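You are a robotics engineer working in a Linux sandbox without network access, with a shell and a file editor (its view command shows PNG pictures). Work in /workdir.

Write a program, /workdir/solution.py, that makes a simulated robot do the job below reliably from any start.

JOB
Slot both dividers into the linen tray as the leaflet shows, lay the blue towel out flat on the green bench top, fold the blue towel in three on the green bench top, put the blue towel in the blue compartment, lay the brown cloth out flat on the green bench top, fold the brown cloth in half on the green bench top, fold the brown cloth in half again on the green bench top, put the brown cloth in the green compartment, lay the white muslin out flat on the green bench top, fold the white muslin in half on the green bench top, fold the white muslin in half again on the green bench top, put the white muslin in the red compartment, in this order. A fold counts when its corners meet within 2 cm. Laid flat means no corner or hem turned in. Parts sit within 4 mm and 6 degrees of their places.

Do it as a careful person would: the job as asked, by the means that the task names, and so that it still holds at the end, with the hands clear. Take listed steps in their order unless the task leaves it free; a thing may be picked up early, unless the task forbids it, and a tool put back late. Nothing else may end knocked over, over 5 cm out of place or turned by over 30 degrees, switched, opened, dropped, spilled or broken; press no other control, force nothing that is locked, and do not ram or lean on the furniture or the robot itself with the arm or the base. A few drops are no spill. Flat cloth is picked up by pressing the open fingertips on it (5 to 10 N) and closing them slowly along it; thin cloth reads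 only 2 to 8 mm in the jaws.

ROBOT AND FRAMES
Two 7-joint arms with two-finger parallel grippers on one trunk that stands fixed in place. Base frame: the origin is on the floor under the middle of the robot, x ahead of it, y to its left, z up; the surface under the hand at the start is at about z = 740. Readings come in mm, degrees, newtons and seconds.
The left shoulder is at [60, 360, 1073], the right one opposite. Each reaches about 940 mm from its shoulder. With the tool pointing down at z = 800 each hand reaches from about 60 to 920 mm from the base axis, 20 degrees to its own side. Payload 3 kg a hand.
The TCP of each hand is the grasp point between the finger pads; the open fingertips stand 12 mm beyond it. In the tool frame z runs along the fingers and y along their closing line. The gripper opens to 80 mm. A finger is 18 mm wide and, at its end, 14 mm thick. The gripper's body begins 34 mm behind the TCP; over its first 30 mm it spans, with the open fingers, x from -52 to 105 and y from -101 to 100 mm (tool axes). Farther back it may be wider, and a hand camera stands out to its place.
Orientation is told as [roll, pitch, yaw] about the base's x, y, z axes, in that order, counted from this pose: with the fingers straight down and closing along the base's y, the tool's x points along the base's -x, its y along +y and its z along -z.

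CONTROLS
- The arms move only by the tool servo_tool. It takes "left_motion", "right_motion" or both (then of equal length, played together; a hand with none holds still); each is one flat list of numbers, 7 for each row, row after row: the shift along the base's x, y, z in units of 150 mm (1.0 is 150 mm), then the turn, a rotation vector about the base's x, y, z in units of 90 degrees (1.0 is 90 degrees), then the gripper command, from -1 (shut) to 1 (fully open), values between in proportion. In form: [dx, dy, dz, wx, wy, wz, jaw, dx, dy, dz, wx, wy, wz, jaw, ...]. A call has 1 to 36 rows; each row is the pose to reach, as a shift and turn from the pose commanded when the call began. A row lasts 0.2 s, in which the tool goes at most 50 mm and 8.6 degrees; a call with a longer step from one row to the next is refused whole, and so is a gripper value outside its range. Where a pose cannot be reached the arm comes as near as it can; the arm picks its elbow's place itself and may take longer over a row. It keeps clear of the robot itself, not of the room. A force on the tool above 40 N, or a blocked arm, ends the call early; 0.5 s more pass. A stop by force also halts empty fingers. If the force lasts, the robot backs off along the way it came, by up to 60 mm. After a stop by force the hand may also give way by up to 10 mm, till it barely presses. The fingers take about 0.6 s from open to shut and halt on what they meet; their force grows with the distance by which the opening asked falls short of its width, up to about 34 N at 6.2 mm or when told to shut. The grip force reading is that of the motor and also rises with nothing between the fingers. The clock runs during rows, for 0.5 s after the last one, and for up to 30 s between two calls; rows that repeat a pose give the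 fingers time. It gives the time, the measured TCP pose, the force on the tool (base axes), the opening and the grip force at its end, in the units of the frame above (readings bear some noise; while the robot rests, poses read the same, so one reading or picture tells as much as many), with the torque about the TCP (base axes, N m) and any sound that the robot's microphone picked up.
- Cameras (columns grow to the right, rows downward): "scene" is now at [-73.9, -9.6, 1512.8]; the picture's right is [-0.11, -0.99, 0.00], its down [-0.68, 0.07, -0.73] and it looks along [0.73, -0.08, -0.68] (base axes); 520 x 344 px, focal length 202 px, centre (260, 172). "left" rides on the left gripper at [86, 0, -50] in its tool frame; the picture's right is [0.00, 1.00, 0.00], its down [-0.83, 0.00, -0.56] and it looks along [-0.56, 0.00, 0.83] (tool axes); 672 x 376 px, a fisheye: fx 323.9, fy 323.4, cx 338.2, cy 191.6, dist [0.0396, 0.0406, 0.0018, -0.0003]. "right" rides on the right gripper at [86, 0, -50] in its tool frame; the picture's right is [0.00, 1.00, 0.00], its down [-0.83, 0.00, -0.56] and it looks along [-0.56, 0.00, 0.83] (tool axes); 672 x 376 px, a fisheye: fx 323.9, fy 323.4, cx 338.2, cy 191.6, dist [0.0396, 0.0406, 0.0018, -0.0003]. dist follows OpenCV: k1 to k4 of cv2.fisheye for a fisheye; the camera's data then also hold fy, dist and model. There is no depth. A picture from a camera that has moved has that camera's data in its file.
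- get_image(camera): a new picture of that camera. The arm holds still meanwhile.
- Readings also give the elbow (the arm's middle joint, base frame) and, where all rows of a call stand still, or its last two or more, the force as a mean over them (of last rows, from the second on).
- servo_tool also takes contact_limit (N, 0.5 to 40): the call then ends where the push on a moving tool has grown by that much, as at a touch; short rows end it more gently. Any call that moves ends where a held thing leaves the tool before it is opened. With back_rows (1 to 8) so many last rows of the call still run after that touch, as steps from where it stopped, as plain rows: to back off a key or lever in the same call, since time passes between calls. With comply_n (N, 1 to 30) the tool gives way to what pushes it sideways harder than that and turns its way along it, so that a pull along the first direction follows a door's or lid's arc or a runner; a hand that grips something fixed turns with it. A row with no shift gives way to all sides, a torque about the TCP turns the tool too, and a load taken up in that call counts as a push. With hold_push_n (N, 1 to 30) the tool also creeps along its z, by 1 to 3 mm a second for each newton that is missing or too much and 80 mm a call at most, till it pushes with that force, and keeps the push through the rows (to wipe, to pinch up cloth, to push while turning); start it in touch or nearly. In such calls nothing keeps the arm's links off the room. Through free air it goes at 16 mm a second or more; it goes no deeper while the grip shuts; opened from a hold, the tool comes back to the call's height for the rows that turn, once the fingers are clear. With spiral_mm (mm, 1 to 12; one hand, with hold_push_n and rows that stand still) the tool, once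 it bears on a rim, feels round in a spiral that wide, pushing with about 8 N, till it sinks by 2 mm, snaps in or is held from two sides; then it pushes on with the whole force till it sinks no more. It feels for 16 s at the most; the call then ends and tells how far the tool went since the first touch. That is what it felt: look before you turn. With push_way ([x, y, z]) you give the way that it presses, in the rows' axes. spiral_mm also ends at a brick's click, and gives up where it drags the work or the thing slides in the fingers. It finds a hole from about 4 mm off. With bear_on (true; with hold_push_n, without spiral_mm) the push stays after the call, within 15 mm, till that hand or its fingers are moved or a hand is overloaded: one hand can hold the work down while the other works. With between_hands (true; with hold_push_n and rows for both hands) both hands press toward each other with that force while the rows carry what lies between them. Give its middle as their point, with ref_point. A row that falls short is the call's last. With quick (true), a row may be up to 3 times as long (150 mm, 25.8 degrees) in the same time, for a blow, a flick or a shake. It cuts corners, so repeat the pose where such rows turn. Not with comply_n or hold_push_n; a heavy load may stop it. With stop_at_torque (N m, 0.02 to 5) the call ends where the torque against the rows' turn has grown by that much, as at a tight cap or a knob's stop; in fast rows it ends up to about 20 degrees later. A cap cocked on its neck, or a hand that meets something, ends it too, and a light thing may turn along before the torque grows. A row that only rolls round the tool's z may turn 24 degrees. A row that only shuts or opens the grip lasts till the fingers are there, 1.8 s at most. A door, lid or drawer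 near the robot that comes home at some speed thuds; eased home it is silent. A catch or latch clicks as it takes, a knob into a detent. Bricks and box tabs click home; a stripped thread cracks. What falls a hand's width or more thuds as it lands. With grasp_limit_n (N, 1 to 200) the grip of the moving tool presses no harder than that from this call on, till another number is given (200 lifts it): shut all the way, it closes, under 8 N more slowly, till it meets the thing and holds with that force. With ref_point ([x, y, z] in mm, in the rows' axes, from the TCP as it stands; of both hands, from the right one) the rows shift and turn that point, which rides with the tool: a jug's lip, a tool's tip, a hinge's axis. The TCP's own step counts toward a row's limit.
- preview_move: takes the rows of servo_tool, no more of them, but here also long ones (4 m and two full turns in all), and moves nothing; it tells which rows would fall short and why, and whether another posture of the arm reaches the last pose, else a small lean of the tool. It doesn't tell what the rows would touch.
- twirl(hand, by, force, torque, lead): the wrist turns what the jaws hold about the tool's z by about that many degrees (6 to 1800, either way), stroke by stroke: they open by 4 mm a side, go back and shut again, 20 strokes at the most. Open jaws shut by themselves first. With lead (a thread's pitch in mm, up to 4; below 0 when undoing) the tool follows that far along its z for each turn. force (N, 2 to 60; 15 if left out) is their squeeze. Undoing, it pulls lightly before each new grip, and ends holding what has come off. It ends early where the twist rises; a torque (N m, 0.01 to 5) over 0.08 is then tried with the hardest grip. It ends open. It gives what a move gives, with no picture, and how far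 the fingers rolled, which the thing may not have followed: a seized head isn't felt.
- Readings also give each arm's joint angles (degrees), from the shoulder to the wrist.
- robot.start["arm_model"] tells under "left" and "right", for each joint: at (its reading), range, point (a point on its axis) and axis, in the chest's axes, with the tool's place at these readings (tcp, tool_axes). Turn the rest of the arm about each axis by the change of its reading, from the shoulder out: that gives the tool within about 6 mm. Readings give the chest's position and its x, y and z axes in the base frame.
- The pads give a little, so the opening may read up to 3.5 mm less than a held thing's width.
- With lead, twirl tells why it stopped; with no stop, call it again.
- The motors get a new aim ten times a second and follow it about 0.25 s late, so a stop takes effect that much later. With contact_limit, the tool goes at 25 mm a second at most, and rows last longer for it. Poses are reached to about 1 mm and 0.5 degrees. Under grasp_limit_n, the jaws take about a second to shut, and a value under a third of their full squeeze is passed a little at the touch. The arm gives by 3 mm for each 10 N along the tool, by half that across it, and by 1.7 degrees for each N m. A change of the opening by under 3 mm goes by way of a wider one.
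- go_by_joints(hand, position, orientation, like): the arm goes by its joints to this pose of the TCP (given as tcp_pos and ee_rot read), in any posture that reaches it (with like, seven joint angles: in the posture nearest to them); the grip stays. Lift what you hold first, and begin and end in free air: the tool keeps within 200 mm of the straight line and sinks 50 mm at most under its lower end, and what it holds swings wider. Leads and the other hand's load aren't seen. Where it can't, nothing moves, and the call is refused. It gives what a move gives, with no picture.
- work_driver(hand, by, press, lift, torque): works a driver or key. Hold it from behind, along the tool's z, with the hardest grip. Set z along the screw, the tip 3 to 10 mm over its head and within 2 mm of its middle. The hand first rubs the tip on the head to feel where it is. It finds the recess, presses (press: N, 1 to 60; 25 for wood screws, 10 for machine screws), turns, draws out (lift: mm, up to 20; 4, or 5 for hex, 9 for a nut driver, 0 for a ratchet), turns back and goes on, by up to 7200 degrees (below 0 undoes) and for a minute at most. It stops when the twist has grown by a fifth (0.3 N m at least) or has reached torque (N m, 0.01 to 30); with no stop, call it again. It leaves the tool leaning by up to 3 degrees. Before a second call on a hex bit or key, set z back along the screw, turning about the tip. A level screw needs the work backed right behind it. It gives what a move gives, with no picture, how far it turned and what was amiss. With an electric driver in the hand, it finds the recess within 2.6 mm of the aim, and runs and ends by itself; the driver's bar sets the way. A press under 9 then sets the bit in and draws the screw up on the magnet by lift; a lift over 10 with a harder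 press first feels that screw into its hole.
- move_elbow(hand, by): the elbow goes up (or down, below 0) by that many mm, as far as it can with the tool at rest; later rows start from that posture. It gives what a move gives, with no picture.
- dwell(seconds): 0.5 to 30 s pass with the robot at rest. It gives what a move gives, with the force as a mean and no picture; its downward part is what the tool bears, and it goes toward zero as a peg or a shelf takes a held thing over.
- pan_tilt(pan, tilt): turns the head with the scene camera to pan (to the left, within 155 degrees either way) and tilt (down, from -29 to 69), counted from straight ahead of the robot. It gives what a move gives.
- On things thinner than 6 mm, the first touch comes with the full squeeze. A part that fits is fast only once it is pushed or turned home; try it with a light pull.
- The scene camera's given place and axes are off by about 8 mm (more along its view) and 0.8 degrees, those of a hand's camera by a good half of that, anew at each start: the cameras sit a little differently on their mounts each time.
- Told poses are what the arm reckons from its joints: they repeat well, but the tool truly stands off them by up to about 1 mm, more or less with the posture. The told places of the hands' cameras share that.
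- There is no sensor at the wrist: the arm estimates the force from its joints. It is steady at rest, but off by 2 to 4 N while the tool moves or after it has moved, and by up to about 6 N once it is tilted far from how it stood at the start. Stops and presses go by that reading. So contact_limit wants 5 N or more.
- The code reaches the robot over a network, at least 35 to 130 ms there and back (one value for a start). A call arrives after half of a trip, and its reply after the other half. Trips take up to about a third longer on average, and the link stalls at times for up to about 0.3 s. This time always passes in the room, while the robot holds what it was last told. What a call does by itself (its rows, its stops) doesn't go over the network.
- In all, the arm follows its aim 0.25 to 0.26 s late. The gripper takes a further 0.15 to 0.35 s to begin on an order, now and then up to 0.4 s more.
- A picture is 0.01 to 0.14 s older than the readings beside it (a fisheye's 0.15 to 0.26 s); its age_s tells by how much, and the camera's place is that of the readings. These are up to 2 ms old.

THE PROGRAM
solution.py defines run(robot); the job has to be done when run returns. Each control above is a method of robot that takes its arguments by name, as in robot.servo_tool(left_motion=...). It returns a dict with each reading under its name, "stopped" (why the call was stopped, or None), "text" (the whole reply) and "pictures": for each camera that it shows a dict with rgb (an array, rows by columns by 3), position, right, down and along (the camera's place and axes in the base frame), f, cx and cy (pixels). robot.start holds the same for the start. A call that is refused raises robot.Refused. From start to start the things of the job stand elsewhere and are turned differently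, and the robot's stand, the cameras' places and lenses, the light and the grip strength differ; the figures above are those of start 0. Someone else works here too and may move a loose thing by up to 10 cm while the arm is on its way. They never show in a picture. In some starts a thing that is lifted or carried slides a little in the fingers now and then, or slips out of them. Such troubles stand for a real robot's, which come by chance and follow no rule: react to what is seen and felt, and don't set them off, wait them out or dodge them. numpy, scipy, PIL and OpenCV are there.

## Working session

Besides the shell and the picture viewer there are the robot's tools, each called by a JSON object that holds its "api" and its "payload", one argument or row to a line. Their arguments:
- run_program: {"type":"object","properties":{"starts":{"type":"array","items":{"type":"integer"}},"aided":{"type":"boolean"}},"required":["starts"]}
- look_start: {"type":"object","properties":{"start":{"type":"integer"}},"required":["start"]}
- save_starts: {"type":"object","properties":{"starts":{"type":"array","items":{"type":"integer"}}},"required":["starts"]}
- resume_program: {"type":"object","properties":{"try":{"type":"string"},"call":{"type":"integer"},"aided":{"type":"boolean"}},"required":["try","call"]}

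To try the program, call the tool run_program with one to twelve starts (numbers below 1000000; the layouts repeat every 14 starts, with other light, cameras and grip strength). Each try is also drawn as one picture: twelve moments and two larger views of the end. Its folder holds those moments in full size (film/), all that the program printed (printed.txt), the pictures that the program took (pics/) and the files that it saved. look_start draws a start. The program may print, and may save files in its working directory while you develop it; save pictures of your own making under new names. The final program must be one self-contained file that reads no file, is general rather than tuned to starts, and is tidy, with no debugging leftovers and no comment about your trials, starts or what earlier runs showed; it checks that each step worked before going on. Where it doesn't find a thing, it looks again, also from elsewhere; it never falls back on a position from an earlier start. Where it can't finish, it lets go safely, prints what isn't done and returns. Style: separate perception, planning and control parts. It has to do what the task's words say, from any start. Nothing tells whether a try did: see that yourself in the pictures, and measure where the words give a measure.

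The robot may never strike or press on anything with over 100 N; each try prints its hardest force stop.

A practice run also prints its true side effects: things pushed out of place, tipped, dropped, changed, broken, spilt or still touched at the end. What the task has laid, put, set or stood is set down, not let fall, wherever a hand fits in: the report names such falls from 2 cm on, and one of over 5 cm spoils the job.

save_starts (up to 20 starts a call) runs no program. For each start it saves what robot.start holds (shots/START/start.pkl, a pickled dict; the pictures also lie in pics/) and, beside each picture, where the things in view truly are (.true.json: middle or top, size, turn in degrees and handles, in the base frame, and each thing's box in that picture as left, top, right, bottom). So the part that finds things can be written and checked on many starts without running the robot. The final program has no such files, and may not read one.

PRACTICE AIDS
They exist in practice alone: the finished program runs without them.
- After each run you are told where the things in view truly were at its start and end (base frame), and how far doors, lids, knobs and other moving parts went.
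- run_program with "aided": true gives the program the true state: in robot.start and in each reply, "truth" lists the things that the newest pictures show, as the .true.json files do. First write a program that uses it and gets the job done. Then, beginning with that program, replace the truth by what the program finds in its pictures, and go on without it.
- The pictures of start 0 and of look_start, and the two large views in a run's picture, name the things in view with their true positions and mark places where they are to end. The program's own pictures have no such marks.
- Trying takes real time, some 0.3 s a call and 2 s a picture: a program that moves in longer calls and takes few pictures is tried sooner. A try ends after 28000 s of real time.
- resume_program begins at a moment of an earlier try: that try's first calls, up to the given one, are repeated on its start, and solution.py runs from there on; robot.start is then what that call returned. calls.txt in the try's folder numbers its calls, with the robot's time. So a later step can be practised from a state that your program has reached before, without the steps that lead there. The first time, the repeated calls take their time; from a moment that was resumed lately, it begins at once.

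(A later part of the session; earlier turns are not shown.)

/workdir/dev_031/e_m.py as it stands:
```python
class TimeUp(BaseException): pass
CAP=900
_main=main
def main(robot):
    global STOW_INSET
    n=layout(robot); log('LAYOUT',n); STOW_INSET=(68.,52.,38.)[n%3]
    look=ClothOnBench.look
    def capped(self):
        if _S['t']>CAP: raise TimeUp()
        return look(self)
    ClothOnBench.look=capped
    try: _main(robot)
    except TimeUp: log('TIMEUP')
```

```bash
cd /workdir; cat dev/p5b_cloth.py
```

```text
class ClothOnBench:
    """A cloth on the bench top: how it was last seen, and the ways to move it about as it lies."""

    def __init__(self, place, cloth):
        self.place, self.cloth = place, cloth
        self.arms, self.hands = place.arms, Handling(place.arms)
        self.middle_y = float(np.clip(place.tray.origin[1] + TRAY_HALF + 310, -70, 0))
        self.edge_x = edge_x(place.bench, self.middle_y)
        self.sight_x = self.edge_x + BENCH_RIM + sight_limit(cloth.colour) + 4
        self.outline, self.neighbours = None, {}

    @property
    def share(self):
        """How much of the cloth lies open."""
        return self.outline.area / np.prod(self.cloth.size)

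    @property
    def at_edge(self):
        """Whether some of the cloth may hang over the bench's edge."""
        return np.sum(self.outline.rim[:, 0] < self.sight_x) > 20

    def is_free(self, xy):
        """Whether a pinch here would catch no other cloth."""
        return all(np.linalg.norm(other.rim - xy, axis=1).min() > 50 for other in self.neighbours.values())

    def lies_in_work_place(self, outline, margin=0.0):
        return outline.rim[:, 1].min() < self.middle_y + 160 + margin

    @property
    def is_crowded(self):
        """Whether a cloth whose turn is yet to come lies in the work place."""
        return any(self.lies_in_work_place(outline) for cloth, outline in self.neighbours.items()
                   if cloth in cloths_after(self.cloth))

    def look(self):
        """Find the cloth's outline, from right above it if it lies off to one side."""
        place = self.place
        for aside in (0, 200, -150):
            y = self.middle_y + aside
            for _ in range(2):
                views = list(place.eyes.views_from(overview_poses(y)).values())
                found = {cloth: find_cloth(views, cloth.colour, place.tray, place.bench) for cloth in CLOTHS}
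                self.outline = found.pop(self.cloth)
                self.neighbours = {cloth: outline for cloth, outline in found.items() if outline}
                if self.outline is None or abs(self.outline.middle[1] - y) < 200:
                    break
                y = float(np.clip(self.outline.middle[1], -200, 250))
            if self.outline:
                q = Panel.fit(self.outline); log("LOOK", self.cloth.colour, "area %.2f" % self.share, q.middle, "yaw %.1f" % q.yaw, q.sides, "gaps", q.gaps, "wavy %.0f" % q.waviness, truth(self.cloth.name))  # DEV
                return self.outline
        self.outline = None
        raise Setback("it is not to be seen on the bench")

    def shove(self, pivot, shift, turn=0.0):
        """Slide the cloth and turn it about a point, and look at it again. Gives the turn made."""
        outline, shift, step = self.outline, np.array(shift), np.clip(turn, -95.0, 95.0)
        plans = [(paired_paths, shift, step)] if abs(turn) >= 20 and self.share > 0.55 else []
        plans += [(shove_paths, shift, 0.0)] if plans and np.linalg.norm(shift) > 40 else []
        plans += [(shove_paths, shift, turn * (1.04 if abs(turn) > 20 else 1.0)), (shove_paths, shift, 0.0),
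                  (shove_paths, np.array([-50.0, 0.0]), 0.0)]
        for plan, shift, turn in plans:
            paths = plan(outline, pivot, slide_frames(outline, pivot, shift, turn))
            if paths:
                log("shove", shift, round(turn), {h: p[0].xy for h, p in paths.items()})  # DEV
                self.hands.shove(paths, 6.0 if self.share > 0.8 else 11.0)
                self.look()
                return turn
        raise Setback("it lies out of reach")

    def set_aside(self):
        """If the cloth lies in the work place, take it to the bench's left end.

        Drawn along by its leading part it stays fairly open. Failing that, it is carried.
        """
        margin, goal = 30.0, np.array([self.cloth.parking_x, self.place.bench.origin[1] - 80])
        for way, height in ((heading(80), 140.0), (np.zeros(2), 280.0), (heading(150), 280.0), (heading(80), 280.0)):
            if not self.lies_in_work_place(self.look(), margin):
                return
            spots = [self.outline.foothold(w) for w in (way, np.zeros(2), heading(135), heading(180), heading(45))]
            pinches = (best_pinch(pinch_options("left", xy, 0.0, 60.0, play=90), 0.0)
                       for xy in sorted(spots, key=lambda xy: not self.is_free(xy)))
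            pinch, margin = next(filter(None, pinches), None), 0.0
            log("aside", goal, pinch and pinch.vector)  # DEV
            if pinch is None:
                self.shove(self.outline.middle, np.array([700.0, self.middle_y + 40]) - self.outline.middle)
                continue
            self.hands.pinch({"left": pinch}, self.outline.middle, 14.0)
            self.arms.go({"left": parking_path(self.arms.pose["left"], goal, height)}, STEADY)
            self.hands.release(["left"], 60.0)
        if self.lies_in_work_place(self.look()):
            raise Setback(f"the {self.cloth.name} still lies in the work place")

    def drag(self, move):
        self.hands.pinch({move.hand: move.pinch}, self.outline.middle)
        self.draw_out(move.hand, np.array([0.0, SIDE[move.hand]]), np.hypot(*self.cloth.size) - 55)

    def draw_out(self, hand, way, drop):
        """Hang up what one hand has pinched, and draw it out across the work place."""
        arms, end = self.arms, np.array([700.0, self.middle_y - 20]) + way * (drop / 2 - 10)
        yaw = jaw_yaw(hand, end, 0.0, arms.pose[hand].yaw)
        lay = together(laying_path({hand: Pose(at_height(end, BENCH_Z + 30), yaw, opening=0.0)}, way, drop, -10.0))
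        raised = reaching(hand, arms.pose[hand].but(lean=(0.0, 0.0)).at_z(BENCH_Z + 0.7 * drop))
        arms.go({hand: [arms.pose[hand].shifted(up=45), raised, lay[hand][0]]}, settle=2)
        arms.go({hand: lay[hand][1:]}, STEADY)
        self.hands.release([hand], 40.0, 15 * way)

    def is_clear_of_tray(self):
        try:
            return np.abs(self.place.tray.local(self.look().rim)).max(axis=1).min() > TRAY_HALF + 12
        except Setback:
            return False

    def fetch(self):
        """If the cloth has ended up in or on the tray, bring it back to the work place."""
        place = self.place
        if self.is_clear_of_tray():
            return
        spots = heap_spots(place.look_into_tray((-20.0, 40.0)), self.cloth, place.tray, place.bench)
        log("fetch", spots, truth(self.cloth.name))  # DEV
        for spot in spots[:5]:
            pinch = tray_pinch(spot, place.tray)
            if pinch and self.hands.try_pinch("right", pinch, 45.0):
                self.draw_out("right", np.array([0.0, 1.0]), self.cloth.size[1])
                break
        self.look()


class Spreading:
    """Lays a cloth out flat.

    The hands take the two tips that are most likely the ends of a hem, hang the cloth up by them
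    and lay it down again. A hem that is still turned in is then ironed over the bench's edge.
    That is repeated till the cloth's outline is the whole rectangle.
    """
    PATIENCE_S = 2400.0

    def __init__(self, item):
        self.item, self.cloth, self.arms, self.hands = item, item.cloth, item.arms, item.hands
        self.tried, self.shares, self.ironed = [], [], []
        self.shoves = self.draws = self.lays = 0
        self.is_smoothed = False

    @property
    def ease(self):
        """The mm by which the tests are eased as creases add up."""
        return min(self.lays, 8) / 2

    def run(self):
        """Gives the flat cloth's panel."""
        while self.arms.clock < self.PATIENCE_S:
            if self.item.is_crowded:
                raise Setback("another cloth lies in the work place")
            panel = Panel.fit(self.item.outline)
            if self.is_smoothed and self.is_whole(panel) and panel.gaps.max() < 12 + self.ease:
                log("FLAT", self.lays, truth(self.cloth.name))  # DEV
                self.item.place.report(f"The {self.cloth.name} lies flat.")
                return panel
            try:
                self.improve(panel)
            except Setback as setback:
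                log("SETBACK", setback)  # DEV
                self.arms.let_go()
                self.item.look()
        raise GiveUp("it does not come flat")

    def is_whole(self, panel):
        return (self.item.share > 0.945 - self.ease / 250 and panel.lacks(self.cloth.size).max() < 14 + self.ease
                and panel.waviness < 14 + self.ease)

    def improve(self, panel):
        item, doubtful = self.item, self.doubtful_hem(panel)
        if item.at_edge and self.draws < 2:
            return self.draw_in(panel)
        if self.is_whole(panel) and not self.is_smoothed:
            log("ACT stroke", truth(self.cloth.name))  # DEV
            self.is_smoothed = True
            for pair in ([0, 1], [3, 2]):
                self.hands.smooth(panel.corners[pair], panel.middle, 5.0)
            return item.look()
        self.is_smoothed = False
        if doubtful:
            return self.iron(doubtful)
        move = self.choose_move()
        if isinstance(move, Shove):
            return self.offer(move)
        taken = [move.tip] if isinstance(move, Drag) else move.tips.values()
        self.tried.append([tip.xy for tip in taken])
        self.shares = [] if isinstance(move, Drag) else self.shares + [item.share]
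        self.ironed, self.shoves, self.draws = [], 0, 0
        if isinstance(move, Drag):
            item.drag(move)
            self.tried = []
        else:
            self.spread(move)
        return item.look()

    def is_ironed(self, panel):
        """Whether the panel's front hem has been over the bench's edge since the last pinch."""
        return any(abs(wrap(panel.yaw - yaw)) < 45 for yaw in self.ironed)

    def doubtful_hem(self, panel):
        """For a nearly open cloth, the panel whose front is the next hem to iron; else None."""
        if panel.waviness > np.interp(self.item.share, (0.7, 0.76, 0.84, 0.92), (0, 24, 24, 56)):
            return None
        hems = [hem for hem in map(panel.rolled, range(4))
                if hem.front_doubt(self.cloth.size) > 14 + self.ease and not self.is_ironed(hem)]
        return max(hems, key=lambda hem: hem.front_doubt(self.cloth.size) - abs(hem.yaw) / 12, default=None)

    def shove(self, shift, turn):
        """Shove the cloth, and carry along what is known of its tips and hems. Gives the turn made."""
        item, before = self.item, self.item.outline.middle
        turn = item.shove(before, shift, turn)
        self.tried = [Frame(item.outline.middle, turn).world(np.array(places) - before) for places in self.tried]
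        self.ironed = [yaw + turn for yaw in self.ironed]
        return turn

    def offer(self, move):
        """Make the shove that brings a pair of tips before the hands."""
        nearest = self.item.outline.rim[:, 0].min() + move.shift[0]
        self.shoves += 1
        self.draws = 2 if self.shove(move.shift, move.turn) == 0 and nearest < self.item.sight_x else 1

    def inward_shift(self):
        """The shift after which the whole cloth, opened to its depth, would lie on the bench."""
        item = self.item
        near, far = item.outline.rim[:, 0].min(), item.outline.rim[:, 0].max()
        depth = min(side for side in self.cloth.size if side > min(far - near - 12, self.cloth.size[0] - 1))
        return np.array([min(item.edge_x + 45 + depth, BACK_LIMIT) - far, 0.0])

    def draw_in(self, panel):
        """Bring the cloth's front back from the bench's edge; an open cloth is ironed on the way."""
        self.draws += 1
        if self.item.share > 0.7 and abs(panel.yaw) < 20 and not self.is_ironed(panel):
            return self.iron(panel)
        room = BACK_LIMIT - self.item.outline.rim[:, 0].max()
        if room > 8:
            self.shove(np.array([min(max(self.inward_shift()[0], 40.0), room), 0.0]), 0.0)

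    def iron(self, hem):
        """Turn the cloth till this panel's front faces the robot, and slide that over the bench's edge."""
        item, doubt, yaw = self.item, hem.front_doubt(self.cloth.size), hem.yaw
        log("ACT iron", round(yaw), "doubt", round(doubt))  # DEV
        self.ironed.append(yaw)
        for _ in range(4):
            if abs(yaw) > 20:
                turn = self.shove(np.array([705.0, item.middle_y]) - item.outline.middle, -yaw)
                yaw = Panel.fit(item.outline).facing(yaw + turn).yaw
        outline = item.outline
        near, depth = outline.rim[:, 0].min(), np.ptp(outline.rim[:, 0])
        overhang = min(max(doubt + 55, 80.0), 0.42 * depth) if not item.at_edge else 65.0
        aside = np.array([0.0, item.middle_y - outline.middle[1]])
        paths = ironing_paths(outline, aside + [item.edge_x - overhang - near, 0.0], aside + self.inward_shift(), -yaw)
        if paths:
            self.hands.shove(paths, 6.0)
            self.tried = [np.array(places) + aside + self.inward_shift() for places in self.tried]
            item.look()
        else: log("no ironing path")  # DEV

    def choose_move(self):
        """The best move that the arms can make; a drag fetches a far cloth and loosens a stuck one."""
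        item, outline = self.item, self.item.outline
        tips = [tip for tip in outline.tips()
                if tip.angle < 145 and tip.xy[0] > item.sight_x + 1 and item.is_free(tip.xy)]
        moves = spreading_moves(outline, tips, self.cloth, self.tried, item.middle_y)
        stuck = len(self.shares) >= 3 and max(self.shares[-2:]) < 0.6
        if item.share < 0.6 and (stuck or dist(outline.middle, (700, item.middle_y)) > 230):
            moves.sort(key=lambda move: not isinstance(move[1], Drag))
        log("tips", [(t.xy.astype(int).tolist(), round(t.angle), round(100 * t.chance), label(self.cloth, t)) for t in tips])  # DEV
        for worth, move in moves:
            if isinstance(move, HemGrip):
                over = {hand: pose.shifted(up=120) for hand, pose in move.pinches.items()}
                steps, _ = levelling_path(move.pinches, item.middle_y)
                if not self.arms.can_follow(together([over, move.pinches] + steps[1::2])):
                    continue
            if self.shoves < 2 or not isinstance(move, Shove):
                log("ACT", round(worth, 2), ("turn", round(move.turn), move.shift) if isinstance(move, Shove) else ("drag", label(self.cloth, move.tip)) if isinstance(move, Drag) else ("pair", [label(self.cloth, t) for t in move.tips.values()], move.side))  # DEV
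                return move
        return Shove(np.array([715.0, item.middle_y]) - outline.middle, 60.0)

    def spread(self, grip):
        """Pinch two tips and pull them taut; if that may be a hem, hang the cloth up by it."""
        arms, item, length = self.arms, self.item, self.cloth.size[0]
        self.hands.pinch(grip.pinches, item.outline.middle)
        steps, span = levelling_path(dict(arms.pose), item.middle_y)
        arms.go(together(steps), settle=1)
        diagonal = np.hypot(*self.cloth.size)
        span = span.but(gap=self.hands.stretch(span, diagonal - 40))
        log("taut", round(span.gap), [arms.width(h) for h in HANDS], truth(self.cloth.name))  # DEV
        if span.gap > (length + diagonal) / 2 - 55:
            arms.go(together([span.at(*span.middle[:2], 24).poses()]), GENTLE)
        else:
            self.hang_and_lay(span, grip.side)
        self.tried = [[arms.pose[hand].xy + [0.0, 15 * SIDE[hand]] for hand in HANDS]]
        self.hands.release(HANDS, 40.0)

    def hang_and_lay(self, span, side):
        """Lay the cloth with the same face up: drawn away over the bench's edge, or toward the robot.

        The less of it was open, the farther from the edge the hands let go of it.
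        """
        arms, item, (length, width) = self.arms, self.item, self.cloth.size
        hem = min((length, width), key=lambda side: abs(span.gap + 42 - side))
        by_hem = abs(span.gap + 42 - hem) < 24
        drop = (length + width - hem if by_hem else width) - 45
        if side > 0:
            end = min(item.edge_x + drop + (70 if by_hem else 100), 885.0)
            run_up, self.ironed = end - drop - (item.edge_x - 25), [0.0]
        else:
            least, most = np.interp(item.share, (0.45, 0.7), (70, 7)), np.interp(item.share, (0.67, 1), (130, 30))
            end = max(item.edge_x + least, min(item.edge_x + most, 900 - drop))
            run_up = min(np.clip(910 - end - drop, 20.0, 60.0), 925 - end - drop)
        log("lay", by_hem, side, round(end))  # DEV
        ends = level_span((end, item.middle_y), 30, span.gap).upright()
        start, *lay = laying_path(ends, np.array([side, 0.0]), drop, run_up, 25.0)
        high = span.at(680, item.middle_y, max(drop + 65, length - 30))
        arms.go(together([span.toward(high, 0.5).poses(), high.poses(), start]), settle=3)
        arms.go(together(lay), STEADY)
        self.lays += 1


class Folding:
    """Folds a flat cloth and puts it in its compartment.

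    A pinch would crease it. So its front is brought to the bench's edge and taken there.
    `panel` is the cloth with the hem that is to be taken next as its front, and `ease` the mm
    by which the test of a fold is eased.
    """
    PULL = 60.0

    def __init__(self, item, panel, ease):
        self.item, self.cloth, self.arms, self.hands = item, item.cloth, item.arms, item.hands
        self.ease = ease
        self.place, self.layers, self.thickness = item.place, 1, 0.0
        self.panel = panel.lengthwise(0.0) if np.ptp(self.cloth.size) > 0 else panel
        self.size = np.array(self.cloth.size)

    def run(self):
        for share, allowance in self.cloth.folds:
            self.place.persist(partial(self.lay_over, share, allowance), 3, self.recover)
            self.check_fold(share)
            self.place.report(f"The {self.cloth.name} is folded to {self.layers} layers.")
        self.place.persist(self.stow, 3, self.recover)
        self.place.report(f"The {self.cloth.name} lies in its compartment.")

    def recover(self):
        """After a setback, a step can be tried again if the cloth still lies as it did."""
        self.item.look()
        self.see_panel()
        if np.abs(self.panel.size - self.size).max() > 20 or self.panel.gaps[2:].max() > 20:
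            raise Setback("it has come out of shape")

    def see_panel(self, turned=0.0):
        """Take the panel from the newest outline. A hidden front is where the depth puts it."""
        seen = Panel.fit(self.item.outline).facing(self.panel.yaw + turned)
        hidden = seen.corners[:, 0].min() < self.item.sight_x and seen.size[0] > self.size[0] - 70
        self.panel = seen.completed(self.size[0] - 3) if hidden else seen

    def bring_to_edge(self, bite):
        """Slide and turn the cloth till its front lies along the bench's edge."""
        item = self.item
        for _ in range(7):
            panel = self.panel
            turn, off = wrap(self.place.bench.yaw - panel.yaw), panel.corners[:2, 0] - item.edge_x
            shift = np.array([item.edge_x + 24 - bite + panel.size[0] / 2, max(item.middle_y, -35.0)]) - panel.middle
            log("edge", off, "turn %.1f" % turn, shift)  # DEV
            if off.min() > -12 and off.max() < 39 - bite and abs(turn) < 4 and -45 < shift[1] < 22:
                return
            if abs(turn) > 20 and item.share > 0.55:
                shift[0] = max(shift[0], 690 - panel.middle[0])
            elif abs(turn) > 20:
                shift[0] += 0.5 * (np.linalg.norm(panel.size) - panel.size[0])
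            self.see_panel(item.shove(panel.middle, shift, turn))
        raise Setback("its hem does not come to the bench's edge")

    def clamp(self, hands, inset, bite, toe=0.0, thinnest=0.6):
        """Take the front between the fingers, `inset` from its ends."""
        self.bring_to_edge(bite)
        left, right = self.panel.corners[:2]
        along = inset * unit(right - left)
        spots = {"left": left + along, "right": right - along}
        if not self.hands.clamp({hand: clamp_path(hand, self.place.bench, spots[hand], self.layers, bite, toe)
                                 for hand in hands}, thinnest):
            raise Setback("the fingers missed its hem")
        scene(self.place, self.cloth.name, "clamped")  # DEV

    def lay_over(self, share, allowance):
        """Carry the front over that share of the cloth's depth.

        On the way the hands' cameras find the cloth's far edge. A curled corner ends short of it.
        """
        arms, (depth, width) = self.arms, self.size
        inset, toe = (17.0, 0.0) if width > 200 else (14.0, 14.0)
        self.clamp(HANDS, inset, FOLD_BITE, toe)
        self.thickness = min(2.2, *map(arms.width, HANDS))
        hem = {hand: arms.pose[hand].xy - [self.PULL, 0.0] for hand in HANDS}
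        arms.go({hand: [hem_pose(hand, at_height(xy, BENCH_Z + 8), CLAMP_PITCH + 10, toe)]
                 for hand, xy in hem.items()}, SLOW)
        arms.go({hand: raising_path(hand, xy, share, depth, toe) for hand, xy in hem.items()}, GENTLE, 2)
        front = (hem["left"] + hem["right"]) / 2 + [FINGERTIP - FOLD_BITE, 0.0]
        back = Frame(front, self.panel.yaw / 2).world([[depth, width / 2], [depth, -width / 2]])
        seen = find_back_corners([self.place.eyes.view(hand) for hand in HANDS], self.cloth.colour, back)
        log("back", back.mean(axis=0), None if seen is None else seen.round(1).tolist(), truth(self.cloth.name), self.panel.yaw)  # DEV
        back = back - [5.0, 0.0] if seen is None else seen
        back[:, 0] -= np.clip(0.7 * (self.panel.gaps[[3, 2]] - 6), 0.0, 7.0)
        goal = front + share * (back.mean(axis=0) - front) + [allowance, 0.0]
        half = dist(hem["left"], hem["right"]) / 2 * unit(back[0] - back[1])
        arms.go({hand: lowering_path(hand, goal + SIDE[hand] * half, toe) for hand in HANDS}, (20.0, 8.0))
        peek(arms, HANDS, "over"); scene(self.place, self.cloth.name, "overT")  # DEV
        self.hands.release(HANDS, 44.0)
        scene(self.place, self.cloth.name, "released")  # DEV
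        across = unit(half)
        self.hands.smooth([goal + side * width / 2 * across for side in (1, -1)],
                          goal + width / 2 * left_of(across), 7.0 + self.layers)

    def check_fold(self, share):
        """See that the fold is neat. After a fold in half, the right side becomes the front."""
        panel = Panel.fit(self.item.look()).facing(self.panel.yaw)
        flaw = fold_flaw(self.item.outline, panel, self.size * [1 - share / 2, 1])
        log("FOLDED", share, "flaw %.1f" % flaw, self.size, panel.sides, panel.gaps, foldgap(self.cloth))  # DEV
        if flaw > self.ease + (0.0 if share == 1 and self.layers == 1 else 3.0):
            self.shake_out(panel.corners[0])
            raise Setback("the fold is not neat")
        self.panel = panel.rolled(-1) if share == 1 else panel
        self.size = self.size[::-1] * [1, 0.5] if share == 1 else self.size * [1 - share / 2, 1]
        self.layers = self.layers + 1 if self.cloth.folds is IN_THREE else 2 * self.layers

    def shake_out(self, corner):
        """Hang the cloth up by the end of its crease, so that it falls open."""
        move = Drag.plan(min(self.item.outline.tips(), key=lambda tip: dist(tip.xy, corner)))
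        if move:
            self.item.drag(move)

    def stow(self):
        """Hang the folded cloth up by its open side, and lay it in its compartment.

        A single layer at the bottom would be dragged under, so such a cloth is turned over.
        """
        place, arms, (length, width) = self.place, self.arms, self.size
        turn_over = self.layers % 2 == 1
        inset, thinnest = (width / 2, 0.6) if turn_over else (55.0, self.thickness + 0.45)
        place.look_into_tray(self.cloth.place)
        self.clamp(["right"], inset, STOW_BITE, thinnest=thinnest)
        lift, carry, lay = stowing_paths(arms.pose["right"].xy, length, width / 2 - inset, place.tray, self.cloth, turn_over)
        arms.go({"right": lift}, GENTLE)
        arms.go({"right": carry}, STEADY, settle=3)
        scene(self.place, self.cloth.name, "hanging")  # DEV
        arms.go({"right": lay}, GENTLE)
        peek(arms, ["right"], "laid")  # DEV
        held = arms.width("right") > thinnest - 0.2
        self.hands.release(["right"], 60.0, (-3.0, 0.0))
        view = place.look_into_tray(self.cloth.place)
        log("STOWED", truth(self.cloth.name), place.tray.world(self.cloth.place), foldgap(self.cloth))  # DEV
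        if not (held and lies_neatly(view, self.cloth, self.size, place.tray, place.bench)):
            raise Setback("it does not lie neatly in its compartment")


def put_away(place, cloth):
    """Lay one cloth out flat, fold it and put it in its compartment. After a setback it begins anew."""
    item = ClothOnBench(place, cloth)
    eases = iter((0.0, 1.5, 3.0, 5.0, 8.0) + (12.0,) * 3)

    def attempt():
        item.fetch()
        for other in cloths_after(cloth):
            if other not in item.neighbours or item.lies_in_work_place(item.neighbours[other], 30.0):
                ClothOnBench(place, other).set_aside()
                item.look()
        Folding(item, Spreading(item).run(), next(eases)).run()

    place.persist(attempt, 8)


def run(robot):
    place = Workplace(robot)
    steps = [("find the tray and the bench", partial(place.persist, place.survey, 3))]
    steps += [(f"slot in the {divider.name}", DividerWork(place, divider).run) for divider in DIVIDERS]
    steps += [(f"lay out, fold and put away the {cloth.name}", partial(put_away, place, cloth)) for cloth in CLOTHS]
    for done, (name, step) in enumerate(steps):
        try:
            step()
        except (Setback, GiveUp) as trouble:
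            print(f"Could not {name}: {trouble}.")
            print("Not done:", "; ".join(name for name, _ in steps[done:]))
            break
    else:
        print("The dividers are in their slots, and the three cloths lie folded in their compartments.")
    place.arms.withdraw()
```

```bash
cd /workdir; cat dev/e_dev.py dev/e_m.py; cat dev/smoke.py
```

```text
LAYOUT=[(500.5,125.8),(649.6,164.5),(479.3,75.6),(406.3,58.1),(554.2,154.3),(605.7,121.4),(549.4,37.2),(477.4,80.9),(623.3,107.9),(582.6,138.3),(481.6,61.6),(532.2,137.7),(480.0,70.7),(406.4,56.1)]
def layout(robot): return int(np.argmin([dist(robot.start['left_tcp_pos'][:2],q) for q in LAYOUT]))
X,Y=np.eye(2)
def scene(p,name,tag=''):
    p.eyes.robot.get_image(camera='scene'); log(tag,truth(name))
def feasible(p,paths):
    a=p.arms; rows=a._rows(paths,(400,60),0)
    r=a.robot.preview_move(**{h+'_motion':a._motion(h,rows[:,i]) for i,h in enumerate(paths)})
    ok='fall short' not in r['text']
    if not ok: log('preview',r['text'][:240].replace('\n',' '))
    return ok
def label(cloth,tip):
    K=truth(cloth.name,'own_corners')
    if K is None: return None
    d=np.linalg.norm(K[:,:2]-tip.xy,axis=1); i=int(np.argmin(d))
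    return i if d[i]<14 and K[i][2]<765 else None
def cams(p,name,tag,hands=HANDS):
    for h in hands: p.eyes.view(h)
    scene(p,name,tag)
PEEK=False
def peek(arms,hands,tag):
    log(tag,{h:(arms.width(h),arms.squeeze(h),arms.pose[h].position,np.array(arms.readings[h+'_ft_force'])) for h in hands})
    if PEEK: arms.robot.get_image(camera=list(hands)[-1])
def foldgap(cloth):
    K=truth(cloth.name,'own_corners')
    return None if K is None else [round(dist(K[i],K[j])) for i,j in ((0,1),(2,3),(1,2),(3,0),(0,2),(1,3))]
class TimeUp(BaseException): pass
CAP=1200
_main=main
def main(robot):
    if 'truth' not in robot.start: return _main(robot)
    n=layout(robot); log('LAYOUT',n)
    look=ClothOnBench.look
    def capped(self):
        if _S['t']>CAP: raise TimeUp()
        return look(self)
    ClothOnBench.look=capped
    drun=DividerWork.run
    def soft(self):
        try: self.place.persist(self.try_once,3)
        except (Setback,GiveUp) as e: log('DIVIDER FAILED',e); self.arms.let_go()
    DividerWork.run=soft
    try: _main(robot)
    except TimeUp: log('TIMEUP')
# kinematic smoke test: no physics, the cloth is a polygon that follows the plans
import glob,sys,numpy as np,cv2,time
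from scipy.spatial.transform import Rotation as R
G={'__name__':'prog'}
for f in sorted(glob.glob('/workdir/dev/p[0-9]*.py'))+['/workdir/dev/e_dev.py']: exec(compile(open(f).read(),f,'exec'),G)
globals().update({k:v for k,v in G.items() if k!='__name__'})
np.set_printoptions(precision=0,suppress=True,linewidth=200); V='-v' in sys.argv
G['log']=lambda *a:V and print(*[str(x)[:70] for x in a]); G['truth']=lambda *a:None; G['label']=lambda *a:None; G['scene']=lambda *a:None; G['foldgap']=lambda *a:None
class K:
    class Refused(Exception): pass
    def __init__(s): s.p={h:np.array([500,200*SIDE[h],1000.]) for h in HANDS}; s.r={h:R.identity() for h in HANDS}; s.w={h:80. for h in HANDS}; s.start=s.read(); s.t=0
    def read(s):
        d=dict(stopped=None,text='',t=getattr(s,'t',0))
        for h in HANDS: d.update({h+'_tcp_pos':s.p[h].copy(),h+'_ee_rot':s.r[h].as_euler('xyz',degrees=True),h+'_grip_width':s.w[h],h+'_finger_force':30,h+'_ft_force':[0,0,6]})
        return d
    def preview_move(s,**k): return dict(text='')
    def servo_tool(s,quick=False,**k):
        rows={h:np.reshape(k[h+'_motion'],(-1,7)) for h in HANDS if h+'_motion' in k}
        if 'contact_limit' in k: rows={h:m[:len(m)//2+1] for h,m in rows.items()}
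        for h,m in rows.items():
            P=np.vstack([[0]*3,m[:,:3]*150]); Q=R.from_rotvec(np.vstack([[0]*3,m[:,3:6]*90]),degrees=True); f=3 if quick else 1
            assert np.linalg.norm(np.diff(P,axis=0),axis=1).max()<=50*f and np.degrees((Q[1:]*Q[:-1].inv()).magnitude()).max()<=8.6*f and len(m)<=36,'row too long'
            for p,q in zip(P[1:],Q[1:]):
                pose=Pose.from_axes(s.p[h]+p,(q*s.r[h]).as_matrix()@FINGERS_DOWN,0,0)
                if not in_reach(h,pose,-8): print('OUT OF REACH',h,pose.vector,[f.name for f in __import__('traceback').extract_stack()[-5:-2]]); break
                if underside(pose)[:,2].min()<743 and underside(pose)[np.argmin(underside(pose)[:,2]),0]>528: print('BODY LOW',h,pose.vector); break
            s.p[h]=s.p[h]+P[-1]; s.r[h]=Q[-1]*s.r[h]; s.w[h]=max(40*(m[-1,6]+1),2+s.t/1e3+(0.6 if len(rows)==1 else 0))
        s.t+=len(m)*.2+.6; return s.read()
S={}; Workplace.report=lambda *a:None
def look(self):
    g=Grid(500,1000,-500,560,2.); m=np.zeros(g.xy.shape[:2],np.uint8); cv2.fillPoly(m,[np.round((S['P']-g.first)/2)[:,::-1].astype(np.int32)],1); m=(m>0)&(g.xy[...,0]>self.sight_x-4)
    self.arms.travel({h:drawn_into_reach(h,q) for h,q in overview_poses(self.middle_y).items()}); self.outline=Outline(g,m,[m*1.,m*1.],m*100.+1); return self.outline
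ClothOnBench.look=look
_sh=Handling.shove
def shove(s,paths,clear):
    _sh(s,paths,clear); p=list(paths.values())[0]; S['P']=Frame(p[-1].xy,p[-1].yaw-p[0].yaw).world(S['P']-p[0].xy)
Handling.shove=shove
_pp=G['parking_path']
def pp(a,g,h): S['P']=S['P']+g-a.xy; return _pp(a,g,h)
G['parking_path']=pp
_lo=Folding.lay_over
def lay_over(s,share,a):
    _lo(s,share,a); P=S['P']; x=P[:,0]; P[:,0]=np.where(x<x.mean(),x+share/2*np.ptp(x),x)-60
Folding.lay_over=lay_over; G['find_back_corners']=lambda *a:None; Eyes.view=lambda *a:None; Workplace.look_at_tray=lambda s,p:s.arms.travel({'right':drawn_into_reach('right',p)})
if 'lies_neatly' in G: G['lies_neatly']=lambda *a:True
def box(w,h,xy,yaw): return Frame(np.array(xy,float),yaw).world(np.array([(-1,1),(-1,-1),(1,-1),(1,1)])*[w/2,h/2])
for off in (0,100,-50):
  for c in CLOTHS:
    k=K(); p=Workplace(k); p.tray=Frame(np.array([760.,-575+off]),1.); p.bench=Frame(np.array([540.,393+off]),0.); item=ClothOnBench(p,c)
    for cut in (30,110):
        S['P']=box(c.size[1]-cut,c.size[0],(730,item.middle_y),3); Spreading.PATIENCE_S=k.t+70
        try: item.look(); Spreading(item).run()
        except GiveUp: pass
    Spreading.PATIENCE_S=1e9; t=k.t; S['P']=box(c.size[1]-2,c.size[0]-2,(730,item.middle_y),3); item.look(); Folding(item,Spreading(item).run(),3.).run(); p.arms.withdraw(); print(off,c.name,'ok',round(k.t-t))
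    if c.colour!='blue':
      for xy in ((700,0),(850,-100),(620,120),(880,200+off)):
        S['P']=box(130,170,xy,30)
        try: item.set_aside(); print('  aside',xy,S['P'].mean(axis=0))
        except Setback as e: print('  aside',xy,e,S['P'].mean(axis=0))
    for loc in ((-90,90),(90,90),(0,-90),(-160,90),(-90,20),(-90,215),(150,-90)):
        pz=tray_pinch(p.tray.world(loc),p.tray)
        if c.colour=='blue' and off==0: print('  pinch',loc,pz and pz.vector)
        if pz: item.hands.try_pinch('right',pz,45.); item.draw_out('right',np.array([0.,1.]),c.size[1])
```

```bash
cd /workdir; cat dev/p3c_fold.py dev/p2d_panel.py
```

```text
def parking_path(start, goal, height):
    """The left hand's way to take a pinched cloth to a goal, round whatever lies before that."""
    marks = ((start.xy + 0.3 * (goal - start.xy) * [1.0, 0.0], height), ((goal[0] - 15, start.xy[1] + 30), height),
             (goal - [10.0, 0.0], height), (goal + [0.0, 10.0], 52.0))
    return [start.shifted(up=60)] + [reaching("left", Pose(at_height(xy, BENCH_Z + up), opening=0.0)) for xy, up in marks]


def slide_frames(outline, pivot, shift, turn):
    """The frames that a cloth passes through as it slides and turns, clear of what stands behind it."""
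    frames = []
    for share in np.linspace(0, 1, 7 if abs(turn) >= 20 else 2):
        frame = Frame(pivot + share * shift, share * turn)
        beyond = frame.world(outline.rim - pivot)[:, 0].max() - BACK_LIMIT
        frames.append(Frame(frame.origin - [max(beyond, 0.0) * (share > 0), 0.0], frame.yaw))
    return frames


def sliding_path(hand, spot, yaw, frames):
    """A hand's poses with its shut fingertips on a spot that rides with the frames; or None."""
    poses = [Pose(at_height(frame.world(spot), BENCH_Z + FINGERTIP), yaw + frame.yaw, opening=6.0) for frame in frames]
    far = leant_to_reach(hand, max(poses, key=lambda pose: dist(pose.xy, SHOULDER[hand][:2])), most=17.5, margin=4.0)
    if far is None or min(pose.xy[0] for pose in poses) < 552:
        return None
    return [pose.but(lean=far.lean).at_z(BENCH_Z + fingertip_depth(far)) for pose in poses]


def paired_paths(outline, pivot, frames, ahead=0.0):
    """The poses in which two hands, far apart on an open cloth, take it through frames; or None."""
    options = itertools.product((150, 135, 120, 105, 92), (0, -20, 20, -40, -60), (0, -20, 20), (0, -15, 15))
    for radius, dx, dy, skew in sorted(options, key=lambda o: np.abs(o[1:]).sum() - o[0]):
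        turn = 90.0 - frames[-1].yaw / 2 + skew
        spots = {hand: outline.middle + [ahead + dx, dy] + SIDE[hand] * radius * heading(turn) for hand in HANDS}
        if outline.grid.at(outline.depth, list(spots.values())).min() > 24:
            paths = {hand: sliding_path(hand, spot - pivot, turn - 90.0 - 90.0 * SIDE[hand], frames)
                     for hand, spot in spots.items()}
            if all(paths.values()):
                return paths
    return None


def ironing_paths(outline, out, back, turn):
    """Two hands' poses for sliding a cloth by `out`, over the bench's edge, and then to `back`.

    What is turned in falls open there, and the edge smooths it as it comes back.
    """
    frames = [Frame(outline.middle, 0.0)] + [Frame(outline.middle + shift, turn) for shift in (out, back)]
    return paired_paths(outline, outline.middle, frames, np.ptp(outline.rim[:, 0]) / 8)


def smoothing_strokes(corners, middle):
    """Strokes of the shut fingers that press a left and a right corner down, by hand.

    Each is a start and an end. Where there is room, both hands stroke at once.
    """
    strokes = {}
    for hand, corner in zip(HANDS, corners):
        outward = unit(corner - middle)
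        end = best_pinch(pinch_options(hand, corner - 14 * outward, bearing(outward), 0.0, play=90), -60.0 * SIDE[hand])
        if end:
            strokes[hand] = end.shifted(-min(dist(corner, middle) / 3, 60.0) * outward), end
    if len(strokes) == 2 and clearance({hand: start for hand, (start, _) in strokes.items()}) > 15:
        return [strokes]
    return [{hand: stroke} for hand, stroke in strokes.items()]


def shove_paths(outline, pivot, frames):
    """The poses in which one hand's open fingertips take a cloth through frames; or None.

    To slide the cloth they bear near its leading edge, to turn it far they bear on its middle.
    """
    turn, ways = frames[-1].yaw, [heading(outline.box()[0].yaw + 90 * k) for k in range(4)]
    twisting, way = abs(turn) >= 20, max(ways, key=lambda way: way @ (frames[-1].origin - pivot))
    spot = outline.foothold(0 * way if twisting else way)
    for nearer in np.arange(0.0, 200.0, 20.0):
        if outline.grid.at(outline.depth, [spot - [nearer, 0.0]])[0] < 12:
            return None
        places = [frame.world(spot - [nearer, 0.0] - pivot) for frame in frames]
        options = []
        for hand, line in itertools.product(HANDS, (0.0, 90.0) if twisting else (0.0,)):
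            far = max(places, key=lambda xy: dist(xy, SHOULDER[hand][:2]))
            low, high = yaw_range(hand, places[-1])
            for cost, pose in pinch_options(hand, far, bearing(way) + line, 76.0):
                if low < pose.yaw + turn < high and cost < (0.01 if twisting else 1.2):
                    cost += abs(pose.yaw + turn / 2 + 30 * SIDE[hand]) / 400 - SIDE[hand] * far[1] / 500
                    options.append((cost, {hand: [pose.shifted(xy - far).but(yaw=pose.yaw + frame.yaw)
                                                  for xy, frame in zip(places, frames)]}))
        if options:
            return min(options, key=lambda option: option[0])[1]
    return None


# Taking a hem at the bench's edge: the hand's pitch, and how far the lower finger keeps from the edge
CLAMP_PITCH, EDGE_CLEARANCE = 55.0, 2.5
# How far in from the hem the upper fingertip bears, for folding and for carrying all layers
FOLD_BITE, STOW_BITE = 21.0, 28.0
CLAMP_SINK = 2.5


def hem_pose(hand, position, pitch, toe=0.0, opening=0.0):
    """A pose that points `pitch` ahead of straight down and closes in that same upright plane.

    The camera is on the outer side, and `toe` points the fingers toward the other hand.
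    """
    sideways = Pose(np.zeros(3), -90.0 * SIDE[hand], (0.0, -SIDE[hand] * toe))
    return Pose.from_axes(position, rotation([0.0, -pitch, 0.0]) @ sideways.axes, sideways.yaw, opening)


def hem_pose_in_reach(hand, position, least_pitch, toe=0.0):
    poses = [hem_pose(hand, position, pitch, toe) for pitch in np.arange(least_pitch, 92, 2.0)]
    return next((pose for pose in poses if in_reach(hand, pose, 2.0)), poses[0])


def edge_x(bench, y):
    """Where the bench's near edge is."""
    return bench.world([-BENCH_RIM, bench.local([bench.origin[0], y])[1]])[0]


def clamp_path(hand, bench, hem, layers, bite, toe):
    """The poses in which the fingers take a hem that lies at the bench's edge, without creasing it.

    The upper fingertip bears on the cloth and draws it over the edge, while the lower one rises
    before the edge. Gives the pose with the fingers just clear of the cloth, and the last one.
    """
    pitch = np.radians(CLAMP_PITCH)
    fingers, across = np.array([np.sin(pitch), 0, -np.cos(pitch)]), np.array([np.cos(pitch), 0, np.sin(pitch)])
    face, top = edge_x(bench, hem[1]) - EDGE_CLEARANCE, BENCH_Z + 0.8 * (1 + layers)

    def pose(x, z, slack):
        opening = (x - face) / across[0]
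        position = np.array([x, hem[1], z]) - (FINGERTIP + 0.13 * toe) * fingers - opening / 2 * across
        return hem_pose(hand, position, CLAMP_PITCH, toe, min(opening + slack, FULLY_OPEN))

    return (pose(np.clip(hem[0] + bite, face + 6, face + 41), top - CLAMP_SINK, 5 + 2.5 * CLAMP_SINK),
            pose(face, top, 0.0).shifted((-0.5, 0.0), up=1.0))


def raising_path(hand, start, share, depth, toe):
    """The first half of the low arc on which a clamped hem is carried over that share of the depth.

    It ends where the camera sees the cloth's far edge.
    """
    marks = ((0.03, 28, 58), (0.12, 52, 42), (0.28, 70, 18), (0.48, 76, -4) if share == 1 else (0.6, 78, 14))
    return [hem_pose_in_reach(hand, at_height(start + [done * share * depth, 0.0], BENCH_Z + up), pitch, toe)
            for done, up, pitch in marks]


def lowering_path(hand, goal, toe):
    """The second half: it ends where the hem, once let go, falls on `goal`."""
    marks = ((70, 66, -20), (42, 52, -28), (28, 40, -28))
    return [hem_pose_in_reach(hand, at_height(goal - [short, 0.0], BENCH_Z + up), pitch, toe)
            for short, up, pitch in marks]


def stowing_paths(start, length, aside, tray, cloth, turn_over):
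    """The right hand's ways to hang a folded cloth up by its front, to carry it past its
    compartment, and to draw it in over the far wall, so that its layers trail evenly.

    The cloth's middle is `aside` to the left of the fingers.
    """
    def pose(xy, z, pitch, yaw):
        poses = (Pose(at_height(xy - [back, 0.0], z), yaw, (steeper, 0.0), 0.0)
                 for back in np.arange(0.0, 300.0, 5.0) for steeper in np.arange(pitch, 66.0, 2.5))
        return next(pose for pose in poses if in_reach("right", pose, 2.0))

    yaw = -90.0 if turn_over else 90.0
    wall = tray.world((TRAY_INNER_HALF if cloth.place[0] >= 0 else -DIVIDER_THICKNESS / 2, cloth.place[1]))
    room, top = 2 * dist(wall, tray.world(cloth.place)), TRAY_FLOOR_Z + DIVIDER_HEIGHT
    hanging, end = top + length + 26, (room + length) / 2 - STOW_BITE - 13
    lift = [pose(start + [0.1 * length, 0], BENCH_Z + 0.5 * length, 45, 90.0),
            pose(start + [0.55 * length, 0], hanging, 5, 90.0)]
    marks = ((-12, hanging, 35), (-12, top + length - 32, 35), (0.24 * end, top + 0.72 * length - 22, 40),
             (0.53 * end, top + 0.36 * length - 10, 32), (0.81 * end, top + 6, 16), (end, top - 15, 5))
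    lay = [pose(wall - short * heading(tray.yaw) - [0.0, aside * yaw / 90], z, pitch, yaw) for short, z, pitch in marks]
    return lift, [pose(np.array([680.0, lay[0].xy[1]]), hanging, 5, yaw), lay[0]], lay[1:]


def tray_pinch(spot, tray):
    """The right hand's pose for pinching near a spot in or by the tray, clear of its walls; or None."""
    local = tray.local(spot)
    if np.abs(local).max() > TRAY_HALF:
        axis = int(np.argmax(np.abs(local)))
        places = [(90.0 * axis, local * max((TRAY_HALF + 22) / abs(local[axis]), 1.0))]
    else:
        places = [(turn, np.clip(local, np.add(box[::2], margins), np.subtract(box[1::2], margins)))
                  for box in PATCHES.values() for turn, margins in ((0.0, (14, 38)), (90.0, (38, 14)))]
    turn, local = min(places, key=lambda place: dist(place[1], local))
    options = pinch_options("right", tray.world(local), tray.yaw + turn, 44.0, floor=TRAY_FLOOR_Z)
    return best_pinch([(cost, pose) for cost, pose in options if cost < 0.25], 90.0)


def sturdy_line(points):
    """A point and the direction of the line that most of the points keep to."""
    fitted = cv2.fitLine(points.astype(np.float32), cv2.DIST_L1, 0, 0.01, 0.001).ravel().astype(float)
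    return fitted[2:], fitted[:2]


def crossing(first, second):
    """Where two lines meet, each given by a point and a direction."""
    (a, u), (b, v) = first, second
    return a + u * ((b - a) @ left_of(v)) / (u @ left_of(v))


@dataclass(frozen=True, eq=False)
class Panel:
    """The four-sided figure that a cloth's outline comes nearest to.

    The corners run anticlockwise from the front hem's left end. `gaps` tells how far the outline
    stays from each of them, `strays` how far it strays from the side that follows each.
    """
    corners: np.ndarray
    gaps: np.ndarray
    strays: np.ndarray

    @classmethod
    def fit(cls, outline):
        frame, size = outline.box()
        corners = frame.world(np.array([(-1, 1), (-1, -1), (1, -1), (1, 1)]) * size / 2)
        for _ in range(2):
            sides = list(zip(corners, np.roll(corners, -1, axis=0)))
            off = np.array([np.abs((outline.rim - a) @ left_of(unit(b - a))) for a, b in sides])
            lines, strays = [], []
            for k, (a, b) in enumerate(sides):
                along = (outline.rim - a) @ unit(b - a)
                points = outline.rim[(off.argmin(axis=0) == k) & (along > 16) & (along < dist(a, b) - 16)]
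                points = points if len(points) > 10 else np.array([a, b])
                line = sturdy_line(points)
                lines.append(line if abs(line[1] @ unit(b - a)) > 0.9 else (a, unit(b - a)))
                strays.append(np.abs((points - lines[-1][0]) @ left_of(lines[-1][1])).max())
            corners = np.array([crossing(lines[k - 1], lines[k]) for k in range(4)], float)
        gaps = np.linalg.norm(outline.rim - corners[:, None], axis=2).min(axis=1)
        return cls(corners, gaps, np.array(strays)).facing(0.0)

    @property
    def waviness(self):
        return self.strays.max()

    @property
    def middle(self):
        return self.corners.mean(axis=0)

    @property
    def yaw(self):
        """The bearing from the front hem's middle to the back hem's."""
        return bearing(self.corners[2:].mean(axis=0) - self.corners[:2].mean(axis=0))

    @property
    def sides(self):
        return np.linalg.norm(np.roll(self.corners, -1, axis=0) - self.corners, axis=1)

    @property
    def size(self):
        """The depth from the front hem, and the width along it."""
        return np.array([self.sides[1::2].mean(), self.sides[::2].mean()])

    @property
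    def frame(self):
        return Frame(self.middle, self.yaw)

    def rolled(self, by):
        return Panel(*(np.roll(part, by, axis=0) for part in (self.corners, self.gaps, self.strays)))

    def facing(self, yaw):
        """The same panel, with that hem as its front which brings its yaw nearest to this one."""
        return min(map(self.rolled, range(4)), key=lambda panel: abs(wrap(panel.yaw - yaw)))

    def lengthwise(self, yaw):
        """Like facing, but with a short hem as the front."""
        ends = [panel for panel in map(self.rolled, range(4)) if panel.size[0] >= panel.size[1]]
        return min(ends, key=lambda panel: abs(wrap(panel.yaw - yaw)))

    def lacks(self, size):
        """By how much each side falls short of a whole cloth's."""
        return np.tile(size if self.size[1] > self.size[0] else size[::-1], 2) - self.sides

    def front_doubt(self, size):
        """How many mm of the cloth may be turned in along the front hem."""
        hem = unit(self.corners[1] - self.corners[0])
        skew = min(abs(unit(back - front) @ hem) for front, back in zip(self.corners, self.corners[[3, 2]]))
        return max(self.lacks(size)[1::2].max() + 60 * skew, 1.2 * self.gaps[:2].max())

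    def completed(self, depth):
        """This panel, whose front is hidden, with its sides drawn out to that depth."""
        front = [back + depth * unit(front - back) for front, back in zip(self.corners, self.corners[[3, 2]])]
        return replace(self, corners=np.vstack([front, self.corners[2:]]))


def find_back_corner(view, colour, expected, side):
    """A point of a cloth's far edge and one of its side, near the left (1) or right (-1) far corner.

    They are seen while the cloth's front is held up. None if they are not near the expected corner.
    """
    grid = Grid(expected[0] - 70, expected[0] + 50, expected[1] - 100, expected[1] + 100, 1.5)
    share, shown, _ = colour_share(view, grid.points(BENCH_Z + 1), colour)
    parts = blobs(closed(opened((share > 0.45) & shown, 3), 11), 800)
    if not parts:
        return None
    ahead, outward = np.moveaxis((grid.xy - expected) * [1.0, side], -1, 0)
    ends, widths = np.where(parts[0], ahead, -99).max(axis=0), np.where(parts[0], outward, -199).max(axis=1)
    inset = np.percentile(widths, 80) - outward[0]
    columns = (inset > 22) & (inset < 78)
    end = np.median(ends[columns]) if columns.any() else 99.0
    rows = (ahead[:, 0] > end - 45) & (ahead[:, 0] < end - 12)
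    if abs(end) > 44 or abs(np.median(widths[rows])) > 45:
        return None
    return (expected + [end, side * outward[0, columns].mean()],
            expected + [ahead[rows, 0].mean(), side * np.median(widths[rows])])


def find_back_corners(views, colour, expected):
    """The left and the right end of a cloth's far edge, each from its own view; or None.

    A short edge, or one that seems far askew, is given the direction that was expected.
    """
    left, right = (find_back_corner(view, colour, corner, side) for view, corner, side in zip(views, expected, (1, -1)))
    if left is None or right is None:
        return None
    skew = wrap(bearing(left[0] - right[0]) - bearing(expected[0] - expected[1]))
    skew = np.clip(skew, -5.0, 5.0) if dist(*expected) > 200 else 0.0
    edge = (left[0] + right[0]) / 2, heading(bearing(expected[0] - expected[1]) + skew)
    corners = np.array([crossing(edge, (point, left_of(edge[1]))) for _, point in (left, right)])
    return corners if abs(dist(*corners) - dist(*expected)) < 30 else None


def fold_flaw(outline, panel, size):
    """By how many mm a folded cloth's outline is less neat than it may be; below 0 if it is neat.

    Layers that miss each other make it too large, askew, or notched. The front is the new crease.
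    """
    excess = (outline.box()[1] - np.sort(size)[::-1]).max()
    return max(excess - 9.7, np.ptp(panel.sides[1::2]) - 12.5, 2 * (panel.strays[1:].max() - 0.03 * size[1]))
```

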